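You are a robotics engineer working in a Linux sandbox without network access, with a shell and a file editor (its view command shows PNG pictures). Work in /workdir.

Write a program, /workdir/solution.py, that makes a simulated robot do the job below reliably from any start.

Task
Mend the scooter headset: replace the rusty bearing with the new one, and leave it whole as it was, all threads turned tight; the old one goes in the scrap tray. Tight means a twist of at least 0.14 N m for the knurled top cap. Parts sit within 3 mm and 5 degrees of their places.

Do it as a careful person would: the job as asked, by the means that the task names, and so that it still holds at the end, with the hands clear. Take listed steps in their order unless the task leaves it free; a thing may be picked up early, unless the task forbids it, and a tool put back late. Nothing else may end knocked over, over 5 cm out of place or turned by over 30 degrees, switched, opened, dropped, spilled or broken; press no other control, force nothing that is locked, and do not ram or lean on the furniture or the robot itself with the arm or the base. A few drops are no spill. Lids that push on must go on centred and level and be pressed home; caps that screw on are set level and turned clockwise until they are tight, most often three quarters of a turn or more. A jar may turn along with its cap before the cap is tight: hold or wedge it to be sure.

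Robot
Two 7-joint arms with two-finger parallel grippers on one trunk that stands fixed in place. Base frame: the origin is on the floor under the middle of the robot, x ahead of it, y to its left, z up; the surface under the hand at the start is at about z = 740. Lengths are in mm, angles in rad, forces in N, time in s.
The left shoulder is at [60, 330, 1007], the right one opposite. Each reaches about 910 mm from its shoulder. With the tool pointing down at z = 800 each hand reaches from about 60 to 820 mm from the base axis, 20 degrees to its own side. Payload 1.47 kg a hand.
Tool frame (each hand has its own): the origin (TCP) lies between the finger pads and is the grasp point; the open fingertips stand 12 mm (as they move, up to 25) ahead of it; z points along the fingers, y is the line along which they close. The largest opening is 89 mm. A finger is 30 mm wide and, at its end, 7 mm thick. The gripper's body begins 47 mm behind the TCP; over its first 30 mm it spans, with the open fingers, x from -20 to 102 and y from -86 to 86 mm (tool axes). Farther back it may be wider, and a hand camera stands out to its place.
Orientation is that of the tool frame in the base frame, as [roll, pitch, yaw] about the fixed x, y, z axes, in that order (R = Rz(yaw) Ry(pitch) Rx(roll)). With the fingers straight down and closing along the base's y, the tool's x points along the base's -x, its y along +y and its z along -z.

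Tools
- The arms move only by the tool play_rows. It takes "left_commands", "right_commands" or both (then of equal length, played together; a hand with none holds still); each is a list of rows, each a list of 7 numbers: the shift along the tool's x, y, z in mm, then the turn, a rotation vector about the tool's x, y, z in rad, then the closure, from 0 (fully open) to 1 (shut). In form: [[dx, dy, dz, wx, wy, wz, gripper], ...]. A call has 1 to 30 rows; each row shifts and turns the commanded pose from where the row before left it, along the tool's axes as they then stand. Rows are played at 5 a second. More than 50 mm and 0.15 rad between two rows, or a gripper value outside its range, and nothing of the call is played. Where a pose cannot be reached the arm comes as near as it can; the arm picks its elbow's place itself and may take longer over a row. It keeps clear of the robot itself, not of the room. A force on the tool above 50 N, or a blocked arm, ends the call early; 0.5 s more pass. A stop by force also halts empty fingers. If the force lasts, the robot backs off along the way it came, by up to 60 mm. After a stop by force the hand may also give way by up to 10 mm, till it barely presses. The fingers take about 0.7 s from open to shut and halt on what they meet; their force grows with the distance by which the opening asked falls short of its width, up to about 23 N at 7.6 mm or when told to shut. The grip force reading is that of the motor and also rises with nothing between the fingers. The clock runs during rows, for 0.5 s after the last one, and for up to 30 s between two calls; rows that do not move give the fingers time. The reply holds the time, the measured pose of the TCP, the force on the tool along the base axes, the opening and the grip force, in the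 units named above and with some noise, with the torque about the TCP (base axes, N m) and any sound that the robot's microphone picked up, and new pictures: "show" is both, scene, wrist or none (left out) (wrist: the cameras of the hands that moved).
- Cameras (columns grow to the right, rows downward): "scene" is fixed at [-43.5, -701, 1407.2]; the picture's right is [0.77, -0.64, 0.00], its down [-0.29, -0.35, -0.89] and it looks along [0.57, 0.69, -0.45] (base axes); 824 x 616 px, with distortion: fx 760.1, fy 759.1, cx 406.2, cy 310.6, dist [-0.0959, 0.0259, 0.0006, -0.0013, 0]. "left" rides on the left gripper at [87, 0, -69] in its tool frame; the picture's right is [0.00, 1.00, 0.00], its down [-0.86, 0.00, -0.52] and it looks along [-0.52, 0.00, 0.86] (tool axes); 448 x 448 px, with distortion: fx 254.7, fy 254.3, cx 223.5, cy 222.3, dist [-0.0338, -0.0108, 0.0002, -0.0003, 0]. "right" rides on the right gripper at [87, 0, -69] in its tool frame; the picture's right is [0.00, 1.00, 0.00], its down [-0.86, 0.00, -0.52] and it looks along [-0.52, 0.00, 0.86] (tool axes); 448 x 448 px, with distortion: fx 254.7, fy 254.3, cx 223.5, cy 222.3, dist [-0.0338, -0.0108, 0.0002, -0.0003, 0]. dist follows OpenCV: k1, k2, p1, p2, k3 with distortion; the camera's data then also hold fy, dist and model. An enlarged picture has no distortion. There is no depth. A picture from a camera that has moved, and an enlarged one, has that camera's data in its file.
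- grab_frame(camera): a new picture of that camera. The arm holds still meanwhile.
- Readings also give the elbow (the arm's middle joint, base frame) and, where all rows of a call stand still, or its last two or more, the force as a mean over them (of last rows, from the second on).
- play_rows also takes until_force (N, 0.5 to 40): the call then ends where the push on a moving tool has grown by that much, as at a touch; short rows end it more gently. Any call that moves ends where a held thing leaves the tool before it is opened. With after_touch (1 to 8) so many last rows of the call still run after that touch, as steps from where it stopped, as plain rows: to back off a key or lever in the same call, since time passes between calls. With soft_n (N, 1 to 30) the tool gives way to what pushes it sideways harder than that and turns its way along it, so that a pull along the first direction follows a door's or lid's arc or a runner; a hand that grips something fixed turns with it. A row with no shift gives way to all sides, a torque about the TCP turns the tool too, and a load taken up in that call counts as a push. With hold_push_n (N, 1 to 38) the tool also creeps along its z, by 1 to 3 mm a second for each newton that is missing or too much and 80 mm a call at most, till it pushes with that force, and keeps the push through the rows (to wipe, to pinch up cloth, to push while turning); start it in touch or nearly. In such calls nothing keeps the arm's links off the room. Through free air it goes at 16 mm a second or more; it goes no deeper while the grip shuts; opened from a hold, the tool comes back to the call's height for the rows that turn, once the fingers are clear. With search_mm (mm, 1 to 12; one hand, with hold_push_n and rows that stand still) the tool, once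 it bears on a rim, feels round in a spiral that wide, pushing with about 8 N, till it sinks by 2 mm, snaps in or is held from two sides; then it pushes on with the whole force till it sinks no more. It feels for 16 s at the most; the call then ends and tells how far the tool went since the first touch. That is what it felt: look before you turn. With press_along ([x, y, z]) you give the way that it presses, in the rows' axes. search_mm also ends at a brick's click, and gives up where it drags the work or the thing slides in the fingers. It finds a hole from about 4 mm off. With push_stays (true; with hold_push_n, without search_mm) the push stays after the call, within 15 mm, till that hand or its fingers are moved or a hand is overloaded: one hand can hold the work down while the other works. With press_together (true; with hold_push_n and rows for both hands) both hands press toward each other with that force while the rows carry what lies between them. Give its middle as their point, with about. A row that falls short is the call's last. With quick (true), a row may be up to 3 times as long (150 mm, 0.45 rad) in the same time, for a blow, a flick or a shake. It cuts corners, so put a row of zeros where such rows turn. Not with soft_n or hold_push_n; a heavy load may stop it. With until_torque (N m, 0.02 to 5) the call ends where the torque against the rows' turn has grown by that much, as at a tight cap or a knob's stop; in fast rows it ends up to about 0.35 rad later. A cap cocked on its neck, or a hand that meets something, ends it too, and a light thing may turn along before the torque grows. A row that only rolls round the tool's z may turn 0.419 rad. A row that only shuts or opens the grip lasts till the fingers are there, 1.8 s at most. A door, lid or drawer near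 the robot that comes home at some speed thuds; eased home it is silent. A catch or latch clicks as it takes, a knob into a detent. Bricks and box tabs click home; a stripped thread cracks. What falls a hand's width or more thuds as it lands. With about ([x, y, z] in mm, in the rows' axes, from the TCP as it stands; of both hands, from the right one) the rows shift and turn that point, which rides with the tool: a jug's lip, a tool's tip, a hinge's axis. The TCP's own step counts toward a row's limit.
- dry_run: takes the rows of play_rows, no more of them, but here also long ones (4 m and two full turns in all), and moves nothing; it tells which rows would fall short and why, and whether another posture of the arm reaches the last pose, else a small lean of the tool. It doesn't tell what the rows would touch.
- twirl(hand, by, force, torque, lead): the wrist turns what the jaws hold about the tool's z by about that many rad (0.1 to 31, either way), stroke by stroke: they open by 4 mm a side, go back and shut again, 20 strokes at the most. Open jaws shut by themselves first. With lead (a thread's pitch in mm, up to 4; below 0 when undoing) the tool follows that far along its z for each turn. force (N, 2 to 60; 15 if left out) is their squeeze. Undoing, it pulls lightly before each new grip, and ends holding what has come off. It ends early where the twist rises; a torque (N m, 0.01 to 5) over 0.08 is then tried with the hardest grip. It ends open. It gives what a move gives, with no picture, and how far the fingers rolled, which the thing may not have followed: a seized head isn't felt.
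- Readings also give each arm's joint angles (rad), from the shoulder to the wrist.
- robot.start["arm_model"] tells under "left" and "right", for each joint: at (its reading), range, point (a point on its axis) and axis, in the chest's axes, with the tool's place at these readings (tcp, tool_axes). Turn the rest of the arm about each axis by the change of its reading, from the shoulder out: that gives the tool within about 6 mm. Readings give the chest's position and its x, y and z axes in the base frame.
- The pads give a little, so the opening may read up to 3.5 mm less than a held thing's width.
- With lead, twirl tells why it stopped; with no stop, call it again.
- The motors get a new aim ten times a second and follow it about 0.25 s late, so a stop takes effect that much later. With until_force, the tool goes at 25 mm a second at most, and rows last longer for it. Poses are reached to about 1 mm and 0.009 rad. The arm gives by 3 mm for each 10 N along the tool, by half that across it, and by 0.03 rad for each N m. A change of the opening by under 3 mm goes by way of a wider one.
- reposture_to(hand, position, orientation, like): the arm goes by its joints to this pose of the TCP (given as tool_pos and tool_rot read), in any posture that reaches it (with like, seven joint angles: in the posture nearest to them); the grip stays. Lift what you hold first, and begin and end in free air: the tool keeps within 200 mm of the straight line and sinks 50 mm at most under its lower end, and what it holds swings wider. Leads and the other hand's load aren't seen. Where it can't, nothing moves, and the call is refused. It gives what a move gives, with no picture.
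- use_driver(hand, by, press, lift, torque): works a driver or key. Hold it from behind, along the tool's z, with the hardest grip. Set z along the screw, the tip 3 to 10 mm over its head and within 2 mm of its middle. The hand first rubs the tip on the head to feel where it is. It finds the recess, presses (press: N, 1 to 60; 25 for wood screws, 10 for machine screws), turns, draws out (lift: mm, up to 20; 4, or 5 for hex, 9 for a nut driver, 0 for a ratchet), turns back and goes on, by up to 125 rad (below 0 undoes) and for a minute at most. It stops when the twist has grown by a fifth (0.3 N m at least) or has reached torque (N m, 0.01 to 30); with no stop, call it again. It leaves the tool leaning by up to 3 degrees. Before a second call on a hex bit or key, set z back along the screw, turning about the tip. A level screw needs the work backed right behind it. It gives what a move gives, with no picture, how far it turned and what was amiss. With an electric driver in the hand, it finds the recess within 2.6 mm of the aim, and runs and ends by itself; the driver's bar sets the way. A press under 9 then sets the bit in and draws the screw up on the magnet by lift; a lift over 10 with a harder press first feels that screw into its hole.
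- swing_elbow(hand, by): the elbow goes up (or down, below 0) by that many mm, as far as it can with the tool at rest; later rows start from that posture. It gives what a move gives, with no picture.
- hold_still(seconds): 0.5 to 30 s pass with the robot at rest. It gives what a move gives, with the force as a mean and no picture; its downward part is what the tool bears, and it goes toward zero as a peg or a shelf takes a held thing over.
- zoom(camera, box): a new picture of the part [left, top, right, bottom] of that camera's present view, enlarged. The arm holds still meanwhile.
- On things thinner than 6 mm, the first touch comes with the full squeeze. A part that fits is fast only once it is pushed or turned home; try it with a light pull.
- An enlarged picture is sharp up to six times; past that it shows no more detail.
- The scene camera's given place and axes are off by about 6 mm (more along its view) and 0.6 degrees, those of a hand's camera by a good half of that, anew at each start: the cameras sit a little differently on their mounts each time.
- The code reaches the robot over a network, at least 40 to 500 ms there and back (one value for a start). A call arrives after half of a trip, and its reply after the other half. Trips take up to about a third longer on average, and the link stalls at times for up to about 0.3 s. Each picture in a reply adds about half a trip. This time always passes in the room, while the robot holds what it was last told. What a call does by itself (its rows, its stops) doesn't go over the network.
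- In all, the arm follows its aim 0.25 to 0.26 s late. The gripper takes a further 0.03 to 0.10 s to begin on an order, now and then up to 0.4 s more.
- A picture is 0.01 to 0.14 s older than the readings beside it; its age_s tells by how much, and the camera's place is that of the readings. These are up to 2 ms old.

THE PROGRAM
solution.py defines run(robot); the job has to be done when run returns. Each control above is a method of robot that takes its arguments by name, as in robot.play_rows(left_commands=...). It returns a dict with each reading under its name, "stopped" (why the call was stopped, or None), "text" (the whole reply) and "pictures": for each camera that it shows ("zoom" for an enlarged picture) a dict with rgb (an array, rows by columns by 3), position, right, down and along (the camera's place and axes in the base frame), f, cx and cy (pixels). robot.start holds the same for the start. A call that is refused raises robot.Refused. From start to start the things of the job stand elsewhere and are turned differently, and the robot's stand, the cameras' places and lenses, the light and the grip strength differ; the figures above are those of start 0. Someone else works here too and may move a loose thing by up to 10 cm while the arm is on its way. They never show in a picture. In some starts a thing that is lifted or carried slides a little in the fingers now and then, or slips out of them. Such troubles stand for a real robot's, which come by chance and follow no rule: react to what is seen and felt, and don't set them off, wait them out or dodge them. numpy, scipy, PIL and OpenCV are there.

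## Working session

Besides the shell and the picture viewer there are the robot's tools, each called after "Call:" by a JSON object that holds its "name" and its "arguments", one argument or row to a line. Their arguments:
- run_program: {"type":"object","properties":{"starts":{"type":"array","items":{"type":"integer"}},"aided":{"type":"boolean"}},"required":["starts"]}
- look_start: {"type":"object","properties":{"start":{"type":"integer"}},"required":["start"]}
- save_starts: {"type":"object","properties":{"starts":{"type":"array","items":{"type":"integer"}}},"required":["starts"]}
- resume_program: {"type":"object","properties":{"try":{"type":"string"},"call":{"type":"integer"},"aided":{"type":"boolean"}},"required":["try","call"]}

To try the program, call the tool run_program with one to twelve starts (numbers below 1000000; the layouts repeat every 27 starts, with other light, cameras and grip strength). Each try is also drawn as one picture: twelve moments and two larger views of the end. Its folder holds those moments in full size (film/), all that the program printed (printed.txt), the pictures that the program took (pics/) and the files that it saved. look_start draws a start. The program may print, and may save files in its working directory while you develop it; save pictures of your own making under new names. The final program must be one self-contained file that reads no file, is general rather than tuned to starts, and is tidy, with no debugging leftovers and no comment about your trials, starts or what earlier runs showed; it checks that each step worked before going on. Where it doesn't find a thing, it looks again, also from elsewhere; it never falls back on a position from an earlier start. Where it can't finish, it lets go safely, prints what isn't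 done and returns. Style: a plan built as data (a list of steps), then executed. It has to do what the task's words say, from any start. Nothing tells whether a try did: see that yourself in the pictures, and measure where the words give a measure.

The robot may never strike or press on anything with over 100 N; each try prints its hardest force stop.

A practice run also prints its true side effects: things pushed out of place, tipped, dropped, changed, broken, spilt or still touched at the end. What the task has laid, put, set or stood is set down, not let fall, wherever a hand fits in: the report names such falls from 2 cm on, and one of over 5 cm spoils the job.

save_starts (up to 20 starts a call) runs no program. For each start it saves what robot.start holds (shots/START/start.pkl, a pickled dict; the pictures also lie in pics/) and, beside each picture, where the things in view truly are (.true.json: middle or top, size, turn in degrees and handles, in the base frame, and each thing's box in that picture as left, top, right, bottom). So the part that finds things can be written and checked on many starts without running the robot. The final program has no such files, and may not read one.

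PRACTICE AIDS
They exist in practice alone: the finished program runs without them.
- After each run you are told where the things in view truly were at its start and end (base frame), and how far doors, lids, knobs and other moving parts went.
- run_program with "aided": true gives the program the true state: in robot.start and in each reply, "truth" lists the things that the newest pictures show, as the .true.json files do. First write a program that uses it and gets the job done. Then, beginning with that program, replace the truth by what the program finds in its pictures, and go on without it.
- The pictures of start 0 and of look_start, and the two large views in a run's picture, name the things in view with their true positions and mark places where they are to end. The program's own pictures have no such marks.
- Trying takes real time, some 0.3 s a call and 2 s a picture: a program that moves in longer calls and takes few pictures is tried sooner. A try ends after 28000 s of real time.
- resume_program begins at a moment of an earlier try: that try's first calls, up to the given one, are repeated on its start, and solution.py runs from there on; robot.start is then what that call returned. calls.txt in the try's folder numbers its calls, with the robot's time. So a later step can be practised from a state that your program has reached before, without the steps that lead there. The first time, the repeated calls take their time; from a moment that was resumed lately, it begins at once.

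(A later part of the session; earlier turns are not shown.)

View /workdir/view/hands0.png

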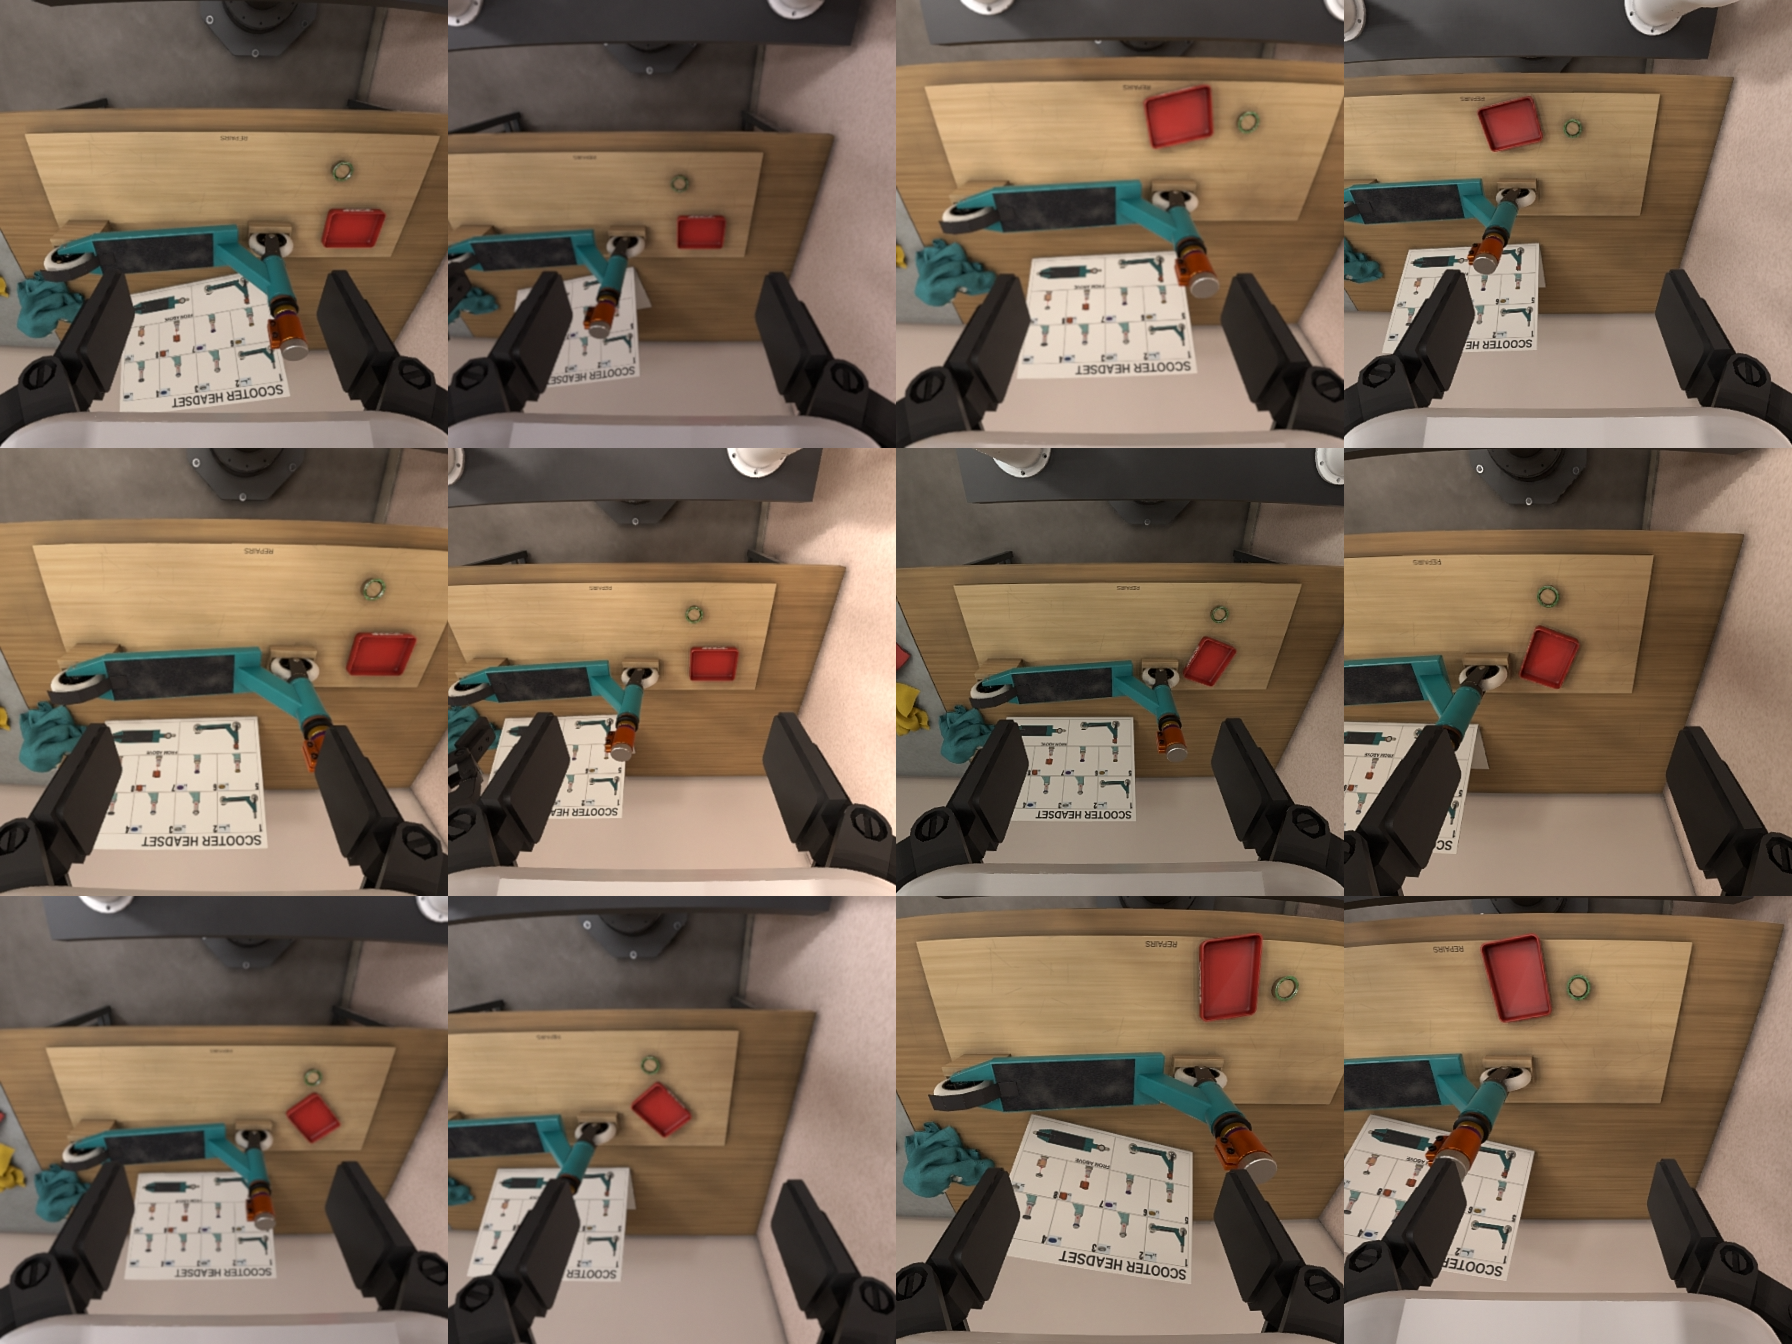

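```bash
cd /workdir; cat > lib0.py <<'E'
import numpy as np, cv2, math, time
from scipy.spatial.transform import Rotation as Rot

def R_of(rpy): return Rot.from_euler('xyz', rpy).as_matrix()
DOWN = np.diag([-1.0, 1.0, -1.0])
def Rz(a): return Rot.from_euler('z', a).as_matrix()
def Ry(a): return Rot.from_euler('y', a).as_matrix()
def Rx(a): return Rot.from_euler('x', a).as_matrix()

class Rig:
    def __init__(s, robot):
        s.r = robot; s.last = robot.start; s.grip = {'left': 0.0, 'right': 0.0}
    def pose(s, h):
        return np.array(s.last[h+'_tool_pos'], float), R_of(s.last[h+'_tool_rot'])
    def rows(s, h, p, R, g=None, step=40, astep=0.13, start=None):
        p0, R0 = start or s.pose(h)
        g = s.grip[h] if g is None else g
        rv = Rot.from_matrix(R0.T @ R).as_rotvec()
        n = max(1, int(math.ceil(max(np.linalg.norm(p-p0)/step, np.linalg.norm(rv)/astep))))
        out = []; Rc = R0
        for i in range(n):
            d = Rc.T @ ((p-p0)/n)
            out.append([*map(float, d), *map(float, rv/n), float(g)])
            Rc = Rc @ Rot.from_rotvec(rv/n).as_matrix()
        return out
    def play(s, h, rows, **kw):
        for i in range(0, len(rows), 30):
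            s.last = s.r.play_rows(**{h+'_commands': rows[i:i+30]}, **kw)
            s.grip[h] = rows[min(i+29, len(rows)-1)][6]
            if s.last['stopped']: print('STOP', s.last['stopped']); break
        return s.last
    def go(s, h, p, R=DOWN, g=None, step=40, **kw):
        return s.play(h, s.rows(h, np.array(p, float), R, g, step), **kw)
    def brief(s, h, tag=''):
        l = s.last
        print(tag, 't', l['t'], l[h+'_tool_pos'], l[h+'_tool_rot'], 'F', l[h+'_ft_force'], 'T', l[h+'_wrist_torque'], 'w', l[h+'_grip_width'], 'gf', l[h+'_grip_force'], l['stopped'])
E
cat lib0.py > solution.py; cat >> solution.py <<'E'

def run(robot):
    g = Rig(robot)
    z = robot.zoom(camera='scene', box=[440, 190, 760, 510]); print(z['text']); print({k:v for k,v in z['pictures']['zoom'].items() if k!='rgb'}, z['pictures']['zoom']['rgb'].shape)
    z = robot.zoom(camera='scene', box=[290, 210, 428, 313])
    z = robot.zoom(camera='right', box=[110, 220, 310, 400]); print({k:v for k,v in z['pictures']['zoom'].items() if k!='rgb'}, z['pictures']['zoom']['rgb'].shape)
    z = robot.zoom(camera='left', box=[175, 62, 250, 137])
    g.go('left', [342, 300, 1258])
    r = g.go('right', [471, 16, 1130], show='wrist'); print(r['text'])
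    z = robot.zoom(camera='right', box=[150, 150, 300, 300])
    r = g.go('right', [400, 16, 1130]);
    r = g.go('right', [400, 16, 1040], show='wrist'); print(r['text'])
    z = robot.zoom(camera='right', box=[110, 200, 340, 430])
    r = g.go('right', [400, 16, 1130]);
    r = g.go('right', [600, -230, 1130]);
    r = g.go('right', [600, -230, 1000], show='wrist');
    z = robot.zoom(camera='right', box=[80, 80, 368, 368])
E
```

```text
(no output)
```

Call:
{"name": "run_program", "arguments": {
  "starts": [0],
  "aided": true
}}

```text
start 0: the program ran to its end; ended at 19 s after 14 calls; force stops 0; side effects: none; picture: runs/003_start0/film.png
truly, at the start (base frame, mm): new bearing middle [311.0, 166.0, 766.0], turned -90.0 degrees; black dust cover middle [471.0, 16.0, 993.0], turned -90.0 degrees; gold headset spacer middle [471.0, 16.0, 1004.0], turned -90.0 degrees; purple headset spacer middle [471.0, 16.0, 1013.0], turned -90.0 degrees; orange bar clamp middle [471.0, 11.0, 1038.0], turned -90.0 degrees; knurled top cap middle [471.0, 16.0, 1059.0], turned -90.0 degrees; rusty bearing middle [471.0, 16.0, 981.0], turned -90.0 degrees; scrap tray top [450.0, 174.0, 756.0], turned -149.0 degrees; teal scooter middle [471.0, -194.0, 906.0], turned -90.0 degrees
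truly, at the end (base frame, mm): new bearing middle [311.0, 166.0, 766.0], turned -90.0 degrees; black dust cover middle [471.0, 16.0, 993.0], turned -90.0 degrees; gold headset spacer middle [471.0, 16.0, 1004.0], turned -90.0 degrees; purple headset spacer middle [471.0, 16.0, 1013.0], turned -90.0 degrees; orange bar clamp middle [471.0, 11.0, 1038.0], turned -90.0 degrees; knurled top cap middle [471.0, 16.0, 1059.0], turned -90.0 degrees; rusty bearing middle [471.0, 16.0, 981.0], turned -90.0 degrees; scrap tray top [450.0, 174.0, 756.0], turned -149.0 degrees; teal scooter middle [471.0, -194.0, 906.0], turned -90.0 degrees; headset leaflet middle [769.0, -130.0, 873.0], turned -102.0 degrees; repair board middle [396.0, -64.0, 787.0], turned -90.0 degrees; teal t-shirt middle [726.0, -588.0, 775.0], its own corners (two of the hem, then the upper outer ends) [[731.0, -507.0, 742.0], [749.0, -583.0, 741.0], [628.0, -604.0, 741.0], [799.0, -527.0, 743.0]], the middle of its top edge [674.0, -680.0, 742.0], 17% lying open
1.86 times; it has an f, cx and cy of its own
{'position': array([ -43.5, -701. , 1407.2]), 'right': array([ 0.7691, -0.6391,  0.    ]), 'down': array([-0.2902, -0.3492, -0.891 ]), 'along': array([ 0.5694,  0.6853, -0.4541]), 'f': 1416.5, 'cx': 41.1, 'cy': 230.8, 'age_s': 0.037} (613, 824, 3)
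{'position': array([ 293.6,  -87.2, 1275.1]), 'right': array([-4.e-04,  1.e+00, -4.e-04]), 'down': array([8.556e-01, 5.000e-04, 5.175e-01]), 'along': array([ 5.175e-01, -2.000e-04, -8.556e-01]), 'f': 554.7, 'cx': 254.5, 'cy': 26.7, 'age_s': 0.034} (448, 448, 3)
STOP stopped in row 3 (left hand): the arm was blocked (forearm on something outside); the commanded pose is now the measured one
t: 7.0
left_tool_pos: [342.7, 264.5, 1258.9]
left_tool_rot: [3.141, 0.0, -3.142]
left_ft_force: [-0.6, -0.5, -0.2]
left_wrist_torque: [0.03, 0.01, -0.01]
left_grip_width: 88.9
left_grip_force: 0.0
left_joint angles: [0.981, -0.48, -0.428, 1.555, -0.215, 2.019, -2.639]
left_elbow: [25.7, 415.6, 1291.0]
right_tool_pos: [472.1, 16.5, 1132.7]
right_tool_rot: [3.141, 0.0, 3.142]
right_ft_force: [-0.5, 0.0, -1.0]
right_wrist_torque: [-0.01, 0.02, 0.04]
right_grip_width: 88.7
right_grip_force: 0.0
right_joint angles: [0.644, 0.262, 0.07, 1.234, -0.017, 1.646, -2.431]
right_elbow: [158.1, -250.9, 1276.7]
right joints allow a turn about the tool's z of: [5.585, -0.698]
chest position: [-0.1, -0.0, 1006.7]
chest axes: [[1.0, 0.0, 0.0], [0.0, 1.0, 0.0], [0.0, 0.0, 1.0]]
stops so far: 1
t: 11.4
left_tool_pos: [342.4, 264.4, 1259.0]
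left_tool_rot: [3.141, 0.0, -3.142]
left_ft_force: [0.2, 0.2, 0.0]
left_wrist_torque: [0.01, -0.02, 0.01]
left_grip_width: 88.9
left_grip_force: 0.0
left_joint angles: [0.981, -0.48, -0.429, 1.555, -0.215, 2.019, -2.639]
left_elbow: [25.7, 415.6, 1291.0]
right_tool_pos: [398.3, 14.9, 1039.8]
right_tool_rot: [3.141, 0.0, 3.142]
right_ft_force: [0.1, -0.8, 0.0]
right_wrist_torque: [0.03, -0.01, 0.02]
right_grip_width: 88.7
right_grip_force: 0.0
right_joint angles: [0.674, 0.014, 0.122, 1.817, -0.002, 1.311, -2.346]
right_elbow: [99.6, -289.9, 1300.7]
right joints allow a turn about the tool's z of: [5.411, -0.698]
chest position: [-0.3, -0.1, 1006.7]
chest axes: [[1.0, 0.0, 0.0002], [0.0, 1.0, 0.0001], [-0.0002, -0.0001, 1.0]]
stops so far: 1
```

```bash
cd /workdir; ls -R runs/003_start0 | head -60; cat runs/003_start0/calls.txt | cut -c1-200; head -c 1500 runs/003_start0/printed.txt
```

```text
runs/003_start0:
calls.txt
film
film.png
pics
printed.txt
solution.py

runs/003_start0/film:
00_0s.png
01_0s.png
02_7s.png
03_7s.png
04_7s.png
05_14s.png
06_14s.png
07_19s.png
08_19s.png
09_19s.png
10_19s.png
11_19s.png

runs/003_start0/pics:
000_left.json
000_left.png
000_right.json
000_right.png
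000_scene.json
000_scene.png
001_zoom.json
001_zoom.png
002_zoom.json
002_zoom.png
003_zoom.json
003_zoom.png
004_zoom.json
004_zoom.png
006_right.json
006_right.png
008_zoom.json
008_zoom.png
010_right.json
010_right.png
011_zoom.json
011_zoom.png
015_right.json
015_right.png
016_zoom.json
016_zoom.png
1 0.2 s zoom
2 0.8 s zoom
3 1.4 s zoom
4 1.9 s zoom
5 4.5 s play_rows
6 7.0 s play_rows
7 7.6 s zoom
8 9.8 s play_rows
9 11.4 s play_rows
10 11.9 s zoom
11 13.8 s play_rows
12 16.4 s play_rows
13 18.2 s play_rows
14 18.9 s zoom
1.86 times; it has an f, cx and cy of its own
{'position': array([ -43.5, -701. , 1407.2]), 'right': array([ 0.7691, -0.6391,  0.    ]), 'down': array([-0.2902, -0.3492, -0.891 ]), 'along': array([ 0.5694,  0.6853, -0.4541]), 'f': 1416.5, 'cx': 41.1, 'cy': 230.8, 'age_s': 0.037} (613, 824, 3)
{'position': array([ 293.6,  -87.2, 1275.1]), 'right': array([-4.e-04,  1.e+00, -4.e-04]), 'down': array([8.556e-01, 5.000e-04, 5.175e-01]), 'along': array([ 5.175e-01, -2.000e-04, -8.556e-01]), 'f': 554.7, 'cx': 254.5, 'cy': 26.7, 'age_s': 0.034} (448, 448, 3)
STOP stopped in row 3 (left hand): the arm was blocked (forearm on something outside); the commanded pose is now the measured one
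t: 7.0
left_tool_pos: [342.7, 264.5, 1258.9]
left_tool_rot: [3.141, 0.0, -3.142]
left_ft_force: [-0.6, -0.5, -0.2]
left_wrist_torque: [0.03, 0.01, -0.01]
left_grip_width: 88.9
left_grip_force: 0.0
left_joint angles: [0.981, -0.48, -0.428, 1.555, -0.215, 2.019, -2.639]
left_elbow: [25.7, 415.6, 1291.0]
right_tool_pos: [472.1, 16.5, 1132.7]
right_tool_rot: [3.141, 0.0, 3.142]
right_ft_force: [-0.5, 0.0, -1.0]
right_wrist_torque: [-0.01, 0.02, 0.04]
right_grip_width: 88.7
right_grip_force: 0.0
right_joint angles: [0.644, 0.262, 0.07, 1.234, -0.017, 1.646, -2.431]
right_elbow: [158.1, -250.9, 1276.7]
right joints allow a turn about the tool's z of: [5.585, -0.698]
chest position: [-0.1, -0.0, 1006.7]
chest axes: [[1.0, 0.0, 0.0], [0.0, 1.0, 0.0], [0.0, 0.0, 1.0]]
stops so far: 1
t: 11.4
left_tool_pos: [342.
```

View /workdir/runs/003_start0/film.png

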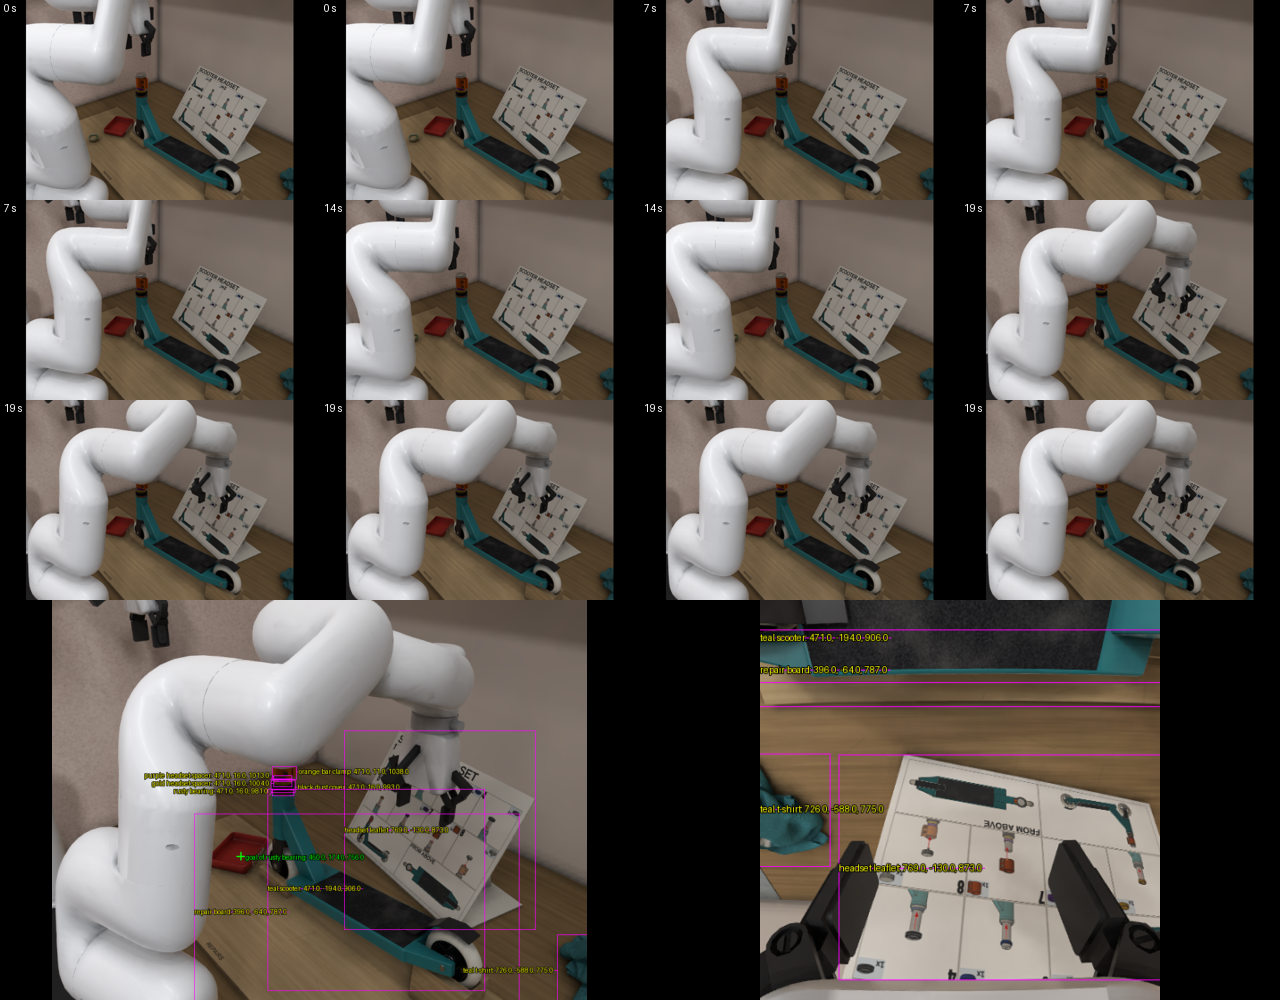

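View /workdir/runs/003_start0/pics/001_zoom.png

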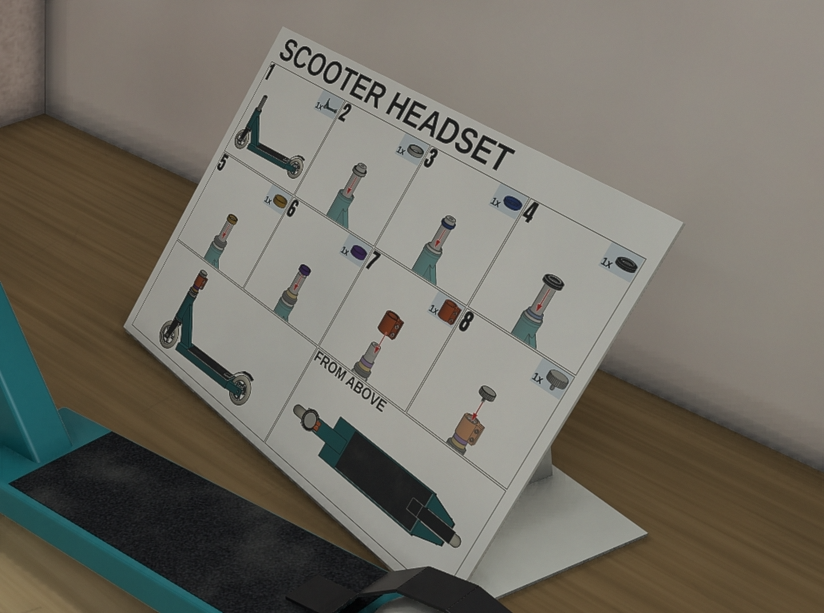

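View /workdir/runs/003_start0/pics/002_zoom.png

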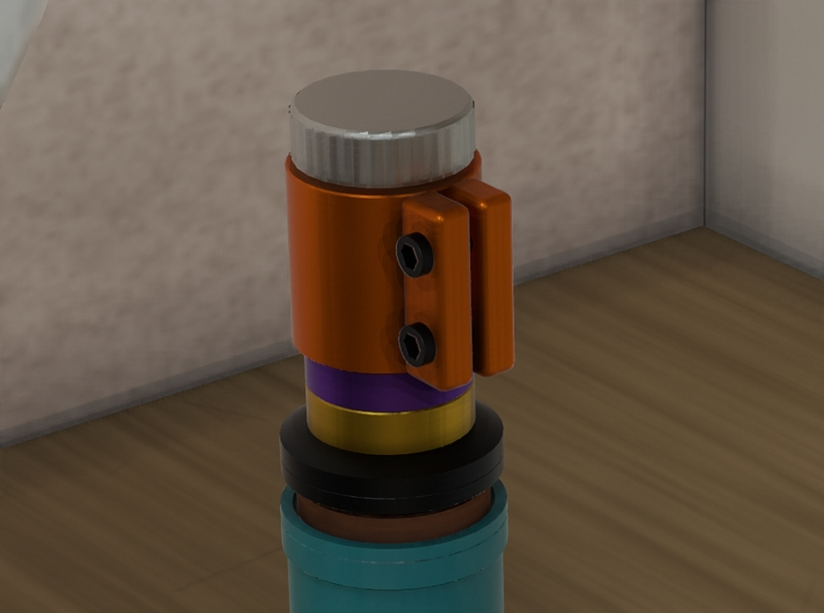

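```bash
cd /workdir; cat > mont.py <<'E'
import sys
from PIL import Image, ImageDraw
out, cols, size = sys.argv[1], int(sys.argv[2]), int(sys.argv[3])
fs = sys.argv[4:]
rows = (len(fs)+cols-1)//cols
ims=[Image.open(f).convert('RGB') for f in fs]
h=max(int(size*i.height/i.width) for i in ims)
W = Image.new('RGB', (cols*size, rows*h))
for n, (f,im) in enumerate(zip(fs,ims)):
    im = im.resize((size, int(size*im.height/im.width)), Image.LANCZOS)
    ImageDraw.Draw(im).text((3, 3), f.split('/')[-1][:-4]+' '+(f.split('/')[-3] if f.count('/')>=2 else ''), fill=(255, 255, 0))
    W.paste(im, ((n % cols)*size, (n//cols)*h))
W.save(out)
E
P=runs/003_start0/pics; python3 mont.py view/a.png 3 448 $P/004_zoom.png $P/006_right.png $P/008_zoom.png $P/010_right.png $P/011_zoom.png $P/016_zoom.png
```

```text
(no output)
```

View /workdir/view/a.png

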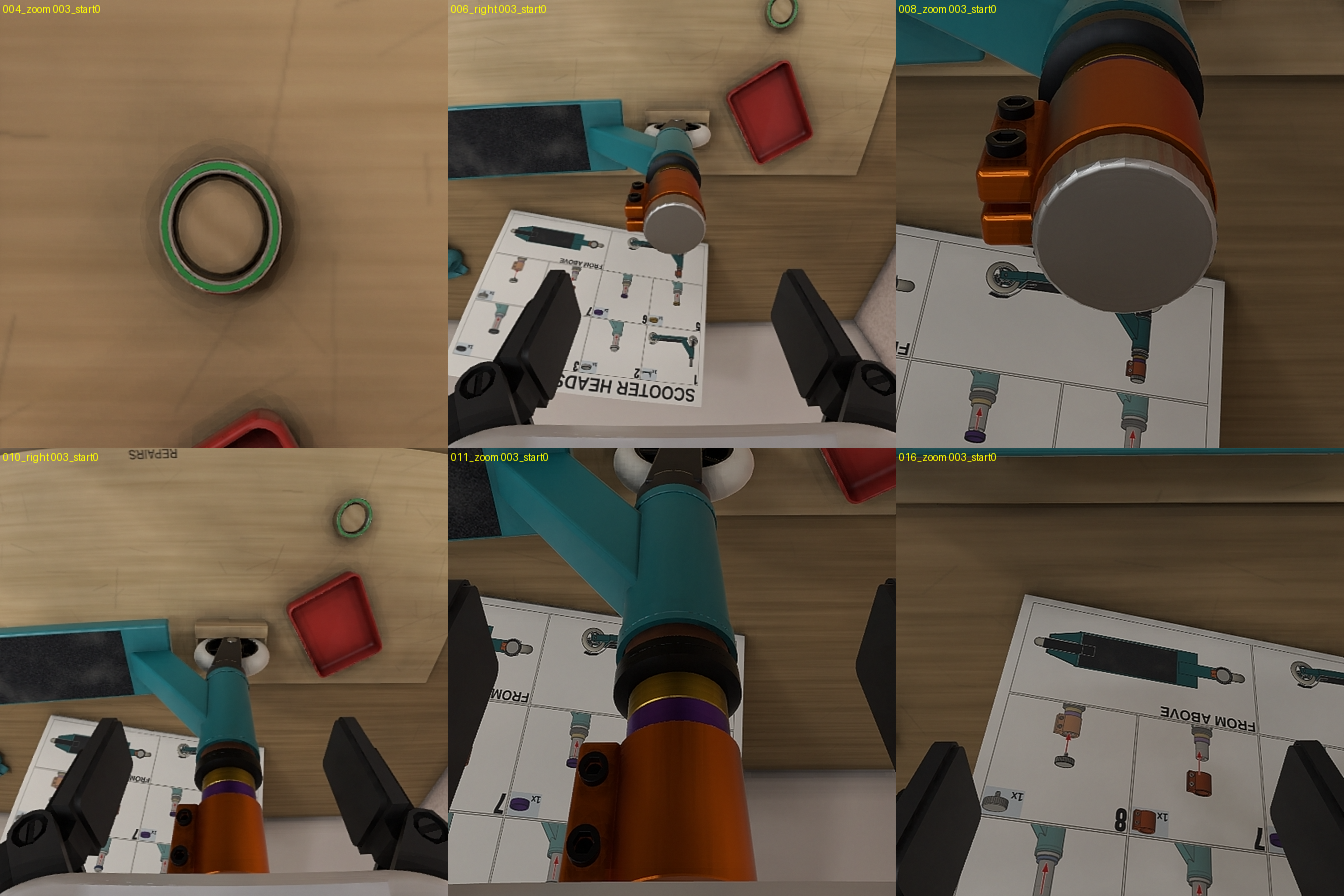

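```bash
cd /workdir; cat > geo.py <<'E'
import pickle, json, numpy as np, cv2
from scipy.spatial.transform import Rotation as Rot
def load(s): return pickle.load(open(f'shots/{s}/start.pkl','rb'))
def ray(p,uv):
    K=np.array([[p['f'],0,p['cx']],[0,p.get('fy',p['f']),p['cy']],[0,0,1]])
    n=cv2.undistortPoints(np.array(uv,float).reshape(-1,1,2),K,np.array(p.get('dist',np.zeros(5)),float)).reshape(-1,2)
    return n[:,:1]*np.array(p['right'])+n[:,1:]*np.array(p['down'])+np.array(p['along'])
def onz(p,uv,z):
    d=ray(p,uv); o=np.array(p['position']); return o+d*((z-o[2])/d[:,2:])
def fk(m,q):
    R=np.eye(3);t=np.zeros(3);pts=[];axs=[]
    for i in range(7):
        a=np.array(m['axis'][i]);a=a/np.linalg.norm(a);p=np.array(m['point'][i])
        pts.append(R@p+t);axs.append(R@a)
        Ri=Rot.from_rotvec(a*(q[i]-m['at'][i])).as_matrix()
        t=t+R@(p-Ri@p);R=R@Ri
    off=np.array([0,0,1007.])
    return R@np.array(m['tcp'])+t+off,R@np.array(m['tool_axes']).T,np.array(pts)+off,np.array(axs)
if __name__=='__main__':
    d=load(0);p=d['pictures']['scene']
    print(onz(p,[[409,240],[160,328]],740))
    p=d['pictures']['left']
    print(onz(p,[[403,39],[340,268],[322,316]],740), onz(p,[[314,57],[293,204]],755))
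    d=load(3);p=d['pictures']['left']
    print(onz(p,[[384,134],[330,275]],740), onz(p,[[314,152],[296,256]],755))
    p=d['pictures']['right']; print(onz(p,[[25,133],[58,252]],755))
    d=load(0)
    for h in ('left','right'):
        print(np.round(fk(d['arm_model'][h],np.zeros(7))[2],1), np.round(fk(d['arm_model'][h],np.zeros(7))[3],2),np.round(fk(d['arm_model'][h],np.zeros(7))[0],1),np.round(fk(d['arm_model'][h],np.zeros(7))[1],2))
    print(np.round(fk(d['arm_model']['left'],[0.981, -0.48, -0.428, 1.555, -0.215, 2.019, -2.639])[2]))
    for s in range(27):
        d=load(s); print(s,d['left_joint angles'],d['left_elbow'],d['right_joint angles'])
E
python3 geo.py
```

```text
[[1033.76924411  585.12962312  740.        ]
 [ 394.23228846  544.50568462  740.        ]]
[[192.04723907 540.40538692 740.        ]
 [774.16212473 546.70558843 740.        ]
 [996.6897938  537.31545376 740.        ]] [[230.19734762 363.97863721 755.        ]
 [547.51015622 365.9238773  755.        ]]
[[346.17087448 473.22714888 740.        ]
 [791.09282575 438.66269933 740.        ]] [[387.01035416 307.51511925 755.        ]
 [699.9649139  310.21239131 755.        ]]
[[ 384.69088621 -535.63390849  755.        ]
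 [ 687.38147207 -567.37127483  755.        ]]
[[  60.   330.  1007. ]
 [  60.   330.  1007. ]
 [  60.   330.  1300. ]
 [ 112.5  330.  1300. ]
 [  34.9  330.  1642.5]
 [  34.9  330.  1642.5]
 [ -41.2  330.  1739.6]] [[ 0.  0. -1.]
 [ 0.  1.  0.]
 [ 0.  0. -1.]
 [ 0.  1. -0.]
 [ 0. -0. -1.]
 [ 0.  1. -0.]
 [ 0. -0. -1.]] [ -41.2  330.  1889.3] [[-1. -0. -0.]
 [ 0. -1.  0.]
 [-0.  0.  1.]]
[[  60.  -330.  1007. ]
 [  60.  -330.  1007. ]
 [  60.  -329.9 1300. ]
 [ 112.5 -330.  1300.1]
 [  35.  -330.1 1642.6]
 [  35.  -330.1 1642.6]
 [ -41.  -330.  1739.6]] [[ 0.  0.  1.]
 [ 0.  1.  0.]
 [-0. -0.  1.]
 [ 0.  1.  0.]
 [-0. -0.  1.]
 [ 0.  1.  0.]
 [ 0. -0.  1.]] [ -41.  -330.  1889.4] [[-1. -0.  0.]
 [ 0. -1. -0.]
 [ 0. -0.  1.]]
[[  60.  330. 1007.]
 [  60.  330. 1007.]
 [ -15.  442. 1267.]
 [  26.  419. 1289.]
 [ 276.  301. 1506.]
 [ 276.  301. 1506.]
 [ 343.  265. 1409.]]
0 [1.152, -0.391, -0.44, 1.503, -0.178, 1.99, -2.473] [54.0, 401.6, 1295.4] [0.614, -0.15, 0.026, 1.508, 0.003, 1.784, -2.499]
1 [0.616, -0.22, 0.075, 1.23, 0.017, 2.129, -2.442] [47.5, 334.3, 1303.9] [1.309, -0.361, -0.539, 1.475, -0.201, 1.972, -2.424]
2 [0.984, -0.241, -0.33, 1.443, -0.082, 1.925, -2.508] [63.3, 358.5, 1304.7] [0.757, -0.187, -0.11, 1.543, -0.021, 1.784, -2.498]
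3 [0.668, -0.19, 0.075, 1.285, 0.016, 2.047, -2.393] [57.9, 330.2, 1304.7] [1.031, -0.298, -0.351, 1.627, -0.105, 1.794, -2.47]
4 [0.606, -0.337, -0.058, 1.681, -0.019, 1.796, -2.594] [22.4, 358.7, 1300.7] [0.911, -0.218, -0.26, 1.489, -0.058, 1.864, -2.503]
5 [0.932, -0.473, -0.307, 1.665, -0.147, 1.927, -2.536] [19.4, 412.6, 1291.8] [0.602, -0.164, 0.113, 1.176, 0.021, 2.128, -2.417]
6 [0.822, -0.22, -0.176, 1.573, -0.038, 1.785, -2.499] [56.9, 345.4, 1302.4] [1.236, -0.325, -0.499, 1.517, -0.162, 1.909, -2.438]
7 [0.665, -0.227, 0.033, 1.23, 0.009, 2.136, -2.438] [49.1, 338.0, 1302.9] [1.15, -0.328, -0.443, 1.522, -0.147, 1.915, -2.464]
8 [0.735, -0.272, 0.023, 1.491, 0.007, 1.923, -2.382] [37.2, 348.8, 1299.8] [0.698, -0.291, 0.026, 1.447, 0.01, 1.986, -2.414]
9 [0.82, -0.258, -0.093, 1.21, -0.03, 2.189, -2.428] [46.2, 351.8, 1303.2] [0.679, -0.274, 0.061, 1.491, 0.017, 1.927, -2.396]
10 [0.82, -0.29, -0.084, 1.316, -0.028, 2.114, -2.416] [39.9, 360.2, 1305.1] [0.648, -0.239, 0.105, 1.464, 0.026, 1.916, -2.384]
11 [0.691, -0.281, -0.014, 1.237, -0.005, 2.185, -2.466] [41.2, 351.4, 1304.6] [0.588, -0.133, 0.059, 1.489, 0.009, 1.785, -2.492]
12 [0.74, -0.166, 0.016, 1.215, 0.003, 2.091, -2.386] [62.5, 328.0, 1304.3] [0.735, -0.229, 0.009, 1.328, 0.003, 2.042, -2.396]
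13 [0.812, -0.262, -0.215, 1.443, -0.059, 1.953, -2.559] [49.7, 360.8, 1304.1] [1.21, -0.346, -0.48, 1.511, -0.169, 1.936, -2.449]
14 [0.712, -0.332, -0.131, 1.676, -0.044, 1.796, -2.564] [30.8, 365.2, 1303.3] [0.775, -0.241, -0.052, 1.222, -0.016, 2.159, -2.428]
15 [0.604, -0.328, -0.052, 1.676, -0.016, 1.792, -2.59] [26.5, 357.3, 1302.4] [1.272, -0.394, -0.511, 1.461, -0.209, 2.019, -2.44]
16 [0.688, -0.339, -0.136, 1.578, -0.047, 1.899, -2.597] [29.6, 363.5, 1300.7] [1.15, -0.382, -0.436, 1.676, -0.162, 1.812, -2.438]
17 [1.063, -0.276, -0.386, 1.485, -0.108, 1.911, -2.487] [61.4, 369.4, 1302.5] [1.239, -0.33, -0.506, 1.414, -0.175, 2.011, -2.461]
18 [0.885, -0.424, -0.136, 1.428, -0.066, 2.133, -2.416] [20.5, 390.1, 1296.1] [0.691, -0.173, 0.086, 1.333, 0.016, 1.979, -2.36]
19 [1.011, -0.476, -0.351, 1.63, -0.171, 1.958, -2.512] [29.0, 417.5, 1288.8] [0.813, -0.188, -0.176, 1.463, -0.035, 1.864, -2.512]
20 [0.977, -0.279, -0.342, 1.4, -0.103, 2.004, -2.536] [55.7, 366.9, 1301.2] [0.674, -0.201, 0.054, 1.258, 0.012, 2.084, -2.41]
21 [0.78, -0.253, -0.187, 1.449, -0.051, 1.941, -2.56] [45.8, 357.1, 1302.6] [0.785, -0.225, -0.061, 1.19, -0.016, 2.176, -2.426]
22 [1.026, -0.284, -0.368, 1.445, -0.11, 1.962, -2.512] [58.6, 371.5, 1303.5] [0.906, -0.377, -0.141, 1.438, -0.059, 2.077, -2.395]
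23 [0.73, -0.29, 0.009, 1.456, 0.002, 1.976, -2.403] [35.3, 353.1, 1300.5] [1.236, -0.429, -0.483, 1.613, -0.206, 1.906, -2.421]
24 [0.874, -0.246, -0.225, 1.593, -0.056, 1.789, -2.498] [56.2, 352.0, 1303.2] [0.661, -0.199, 0.051, 1.216, 0.012, 2.124, -2.423]
25 [1.082, -0.328, -0.387, 1.644, -0.126, 1.799, -2.457] [55.2, 383.9, 1301.4] [1.129, -0.312, -0.421, 1.628, -0.129, 1.799, -2.445]
26 [0.817, -0.326, -0.065, 1.478, -0.023, 1.988, -2.395] [30.6, 364.9, 1302.7] [0.792, -0.216, -0.15, 1.571, -0.033, 1.785, -2.505]
```

```bash
cd /workdir; cat > lib0.py <<'E'
import numpy as np, cv2, math, time
from scipy.spatial.transform import Rotation as Rot

def R_of(rpy): return Rot.from_euler('xyz', rpy).as_matrix()
DOWN = np.diag([-1.0, 1.0, -1.0])
def Rz(a): return Rot.from_euler('z', a).as_matrix()
def Ry(a): return Rot.from_euler('y', a).as_matrix()
def Rx(a): return Rot.from_euler('x', a).as_matrix()
rad = math.radians
def tool(heading, tilt):
    """camera side (tool x) toward heading; fingers lean forward toward heading by tilt"""
    return Rz(rad(heading)) @ Ry(-rad(tilt)) @ np.diag([1.0, -1.0, -1.0])

class Rig:
    def __init__(s, robot):
        s.r = robot; s.last = robot.start
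        s.grip = {h: 0.0 if s.last[h+'_grip_width'] > 85 else 1.0 for h in ('left', 'right')}
        s.cmd = {h: s.pose(h) for h in ('left', 'right')}
    def pose(s, h):
        return np.array(s.last[h+'_tool_pos'], float), R_of(s.last[h+'_tool_rot'])
    def rows(s, h, p, R, g=None, step=40, astep=0.13, start=None):
        p0, R0 = start or s.cmd[h]
        g = s.grip[h] if g is None else g
        rv = Rot.from_matrix(R0.T @ R).as_rotvec()
        n = max(1, int(math.ceil(max(np.linalg.norm(p-p0)/step, np.linalg.norm(rv)/astep))))
        out = []; Rc = R0
        for i in range(n):
            d = Rc.T @ ((p-p0)/n)
            out.append([*map(float, d), *map(float, rv/n), float(g)])
            Rc = Rc @ Rot.from_rotvec(rv/n).as_matrix()
        return out
    def play(s, h, rows, **kw):
        for i in range(0, len(rows), 30):
            part = rows[i:i+30]
            s.last = s.r.play_rows(**{h+'_commands': part}, **kw)
            p, R = s.cmd[h]
            for r in part:
                p = p + R @ np.array(r[:3]); R = R @ Rot.from_rotvec(r[3:6]).as_matrix()
            s.cmd[h] = (p, R); s.grip[h] = part[-1][6]
            if s.last['stopped'] or 'hold_push_n' in kw or 'soft_n' in kw:
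                s.cmd[h] = s.pose(h)
            if s.last['stopped']: print('STOP', s.last['stopped']); break
        return s.last
    def go(s, h, p, R=None, g=None, step=40, **kw):
        return s.play(h, s.rows(h, np.array(p, float), s.cmd[h][1] if R is None else R, g, step), **kw)
    def by(s, h, d, g=None, step=40, **kw):
        return s.go(h, s.cmd[h][0]+np.array(d, float), None, g, step, **kw)
    def fingers(s, h, g, n=1, **kw):
        return s.play(h, [[0, 0, 0, 0, 0, 0, g]]*n, **kw)
    def still(s, t=0.6):
        s.last = s.r.hold_still(seconds=t); return s.last
    def call(s, name, h, **kw):
        s.last = getattr(s.r, name)(hand=h, **kw); s.cmd[h] = s.pose(h); return s.last
    def brief(s, h, tag=''):
        l = s.last; p, R = s.pose(h)
        print(tag, 't', l['t'], l[h+'_tool_pos'], 'err', np.round(p-s.cmd[h][0], 1), np.round(Rot.from_matrix(R @ s.cmd[h][1].T).as_rotvec(), 3), 'F', l[h+'_ft_force'], 'T', l[h+'_wrist_torque'], 'w', l[h+'_grip_width'], 'gf', l[h+'_grip_force'])
    def truth(s, *names, cam='scene'):
        r = s.r.grab_frame(camera=cam)
        for t in r.get('truth', []):
            if not names or any(n in t['name'] for n in names): print('   ', t['name'], t.get('centre') or t.get('top'), t['size'], 'yaw', t['yaw'], 'tilt', t.get('tilt'), t.get('foot_top_z'))
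E
cat lib0.py > solution.py; cat >> solution.py <<'E'

def run(robot):
    g = Rig(robot); h = 'right'
    print(type(robot.start['truth']), str(robot.start['truth'])[:300])
    robot.zoom(camera='scene', box=[140, 373, 278, 476])
    robot.zoom(camera='scene', box=[550, 240, 688, 343])
    robot.zoom(camera='scene', box=[500, 215, 638, 318])
    g.go(h, [320, -200, 1100], DOWN); g.brief(h); g.still(); g.brief(h); g.still(); g.brief(h)
    for gr in (0.0, 0.5, 1.0):
        g.go(h, [320, -200, 800], DOWN, g=gr); g.brief(h); g.still(); g.brief(h)
        g.go(h, [320, -200, 750], DOWN, step=5, until_force=3); g.brief(h, 'touch')
        g.still(); g.brief(h)
    g.go(h, [320, -200, 1130], DOWN, g=0.3); g.brief(h)
    g.go(h, [471, 16, 1130], DOWN); g.brief(h); g.still(); g.brief(h)
    g.go(h, [471, 16, 1086], DOWN, step=10); g.brief(h); g.still(); g.brief(h)
    g.fingers(h, 1.0, 3, show='both'); g.brief(h, 'grip')
    robot.zoom(camera='scene', box=[290, 190, 428, 293])
    for i in range(3):
        r = g.call('twirl', h, by=-6.28, lead=-1.0); print(r['text'][:300], '...', r['text'][-400:]); g.brief(h)
        g.truth('cap', 'clamp', cam='right')
        if r[h+'_grip_width'] < 40: break
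E
```

```text
(no output)
```

Call:
{"name": "run_program", "arguments": {
  "starts": [0],
  "aided": true
}}

```text
start 0: the program ran to its end; ended at 152 s after 31 calls; force stops 0; side effects: none; picture: runs/004_start0/film.png
truly, at the start (base frame, mm): new bearing middle [311.0, 166.0, 766.0], turned -90.0 degrees; black dust cover middle [471.0, 16.0, 993.0], turned -90.0 degrees; gold headset spacer middle [471.0, 16.0, 1004.0], turned -90.0 degrees; purple headset spacer middle [471.0, 16.0, 1013.0], turned -90.0 degrees; orange bar clamp middle [471.0, 11.0, 1038.0], turned -90.0 degrees; knurled top cap middle [471.0, 16.0, 1059.0], turned -90.0 degrees; rusty bearing middle [471.0, 16.0, 981.0], turned -90.0 degrees; scrap tray top [450.0, 174.0, 756.0], turned -149.0 degrees; teal scooter middle [471.0, -194.0, 906.0], turned -90.0 degrees
truly, at the end (base frame, mm): new bearing middle [311.0, 166.0, 766.0], turned -90.0 degrees; black dust cover middle [470.0, 16.0, 993.0], turned -90.0 degrees; gold headset spacer middle [470.0, 16.0, 1003.0], turned -90.0 degrees; purple headset spacer middle [470.0, 16.0, 1013.0], turned -90.0 degrees; orange bar clamp middle [470.0, 11.0, 1038.0], turned -90.0 degrees; knurled top cap middle [470.0, 16.0, 1062.0], turned -89.0 degrees; rusty bearing middle [470.0, 16.0, 981.0], turned -90.0 degrees; scrap tray top [450.0, 174.0, 756.0], turned -149.0 degrees; teal scooter middle [471.0, -194.0, 906.0], turned -90.0 degrees; repair board middle [396.0, -64.0, 787.0], turned -90.0 degrees; scrap tray middle [450.0, 174.0, 764.0], turned 31.0 degrees; headset leaflet middle [769.0, -130.0, 873.0], turned -102.0 degrees
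9, -2.382]
right_elbow: [152.2, -264.2, 1286.0]
chest position: [-0.1, -0.0, 1006.7]
chest axes: [[1.0, 0.0, 0.0], [0.0, 1.0, 0.0], [0.0, 0.0, 1.0]]
fingers rolled: -6.283
strokes: 4
 t 82.4 [470.3, 16.5, 1088.4] err [0. 0. 0.] [0. 0. 0.] F [0.4, -0.3, 0.0] T [0.03, 0.04, -0.03] w 56.6 gf 0.0
    orange bar clamp [470.0, 11.0, 1038.0] [53.0, 40.0, 40.0] yaw -90.0 tilt 0 [1018.0, 1058.0]
    knurled top cap [470.0, 16.0, 1060.0] [38.0, 38.0, 26.0] yaw -90.0 tilt 0 [1047.0, 1073.0]
t: 116.5
left_tool_pos: [342.2, 190.2, 1258.2]
left_tool_rot: [3.141, 0.0, -3.142]
left_ft_force: [0.0, -0.6, -1.4]
left_mean force: [-0.11, 0.05, 0.11]
left_wrist_torque: [-0.01, -0.01, 0.01]
left_grip_width: 88.9
left_grip_force: 0.0
left_joint angles: [1.15, -0.391, -0.44, 1.503, -0.178, 1.99, -2 ... 24]
right_ft_force: [-0.2, 0.5, 0.5]
right_mean force: [0.13, -0.25, -0.04]
right_wrist_torque: [0.0, 0.03, 0.01]
right_grip_width: 56.6
right_grip_force: 0.0
right_joint angles: [0.386, 0.22, 0.37, 1.433, -0.077, 1.494, -2.372]
right_elbow: [156.2, -271.0, 1282.9]
chest position: [-0.1, -0.0, 1006.7]
chest axes: [[1.0, 0.0, 0.0], [0.0, 1.0, 0.0], [0.0, 0.0, 1.0]]
fingers rolled: -6.283
strokes: 3
 t 116.5 [470.3, 16.2, 1090.0] err [0. 0. 0.] [0. 0. 0.] F [-0.2, 0.5, 0.5] T [0.0, 0.03, 0.01] w 56.6 gf 0.0
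    orange bar clamp [471.0, 11.0, 1038.0] [53.0, 40.0, 40.0] yaw -90.0 tilt 0 [1018.0, 1058.0]
    knurled top cap [470.0, 16.0, 1061.0] [38.0, 38.0, 26.0] yaw -89.0 tilt 0 [1048.0, 1074.0]
t: 151.0
left_tool_pos: [342.2, 190.2, 1258.2]
left_tool_rot: [3.141, 0.0, -3.142]
left_ft_force: [0.6, -0.6, -0.4]
left_mean force: [-0.14, -0.21, 0.07]
left_wrist_torque: [0.02, -0.02, -0.01]
left_grip_width: 88.9
left_grip_force: 0.0
left_joint angles: [1.15, -0.391, -0.44, 1.503, -0.178, 1.99, - ... 
right_ft_force: [0.3, 0.4, -0.7]
right_mean force: [-0.09, 0.08, -0.21]
right_wrist_torque: [0.03, -0.02, 0.0]
right_grip_width: 56.6
right_grip_force: 0.1
right_joint angles: [0.333, 0.234, 0.443, 1.417, -0.108, 1.513, -2.347]
right_elbow: [160.8, -274.5, 1283.5]
chest position: [-0.1, -0.0, 1006.7]
chest axes: [[1.0, 0.0, 0.0], [0.0, 1.0, 0.0], [0.0, 0.0, 1.0]]
fingers rolled: -6.283
strokes: 3
 t 151.0 [469.6, 16.5, 1091.5] err [0. 0. 0.] [0. 0. 0.] F [0.3, 0.4, -0.7] T [0.03, -0.02, 0.0] w 56.6 gf 0.1
    orange bar clamp [470.0, 11.0, 1038.0] [53.0, 40.0, 40.0] yaw -90.0 tilt 0 [1018.0, 1058.0]
    knurled top cap [470.0, 16.0, 1062.0] [38.0, 38.0, 26.0] yaw -89.0 tilt 0 [1049.0, 1075.0]
```

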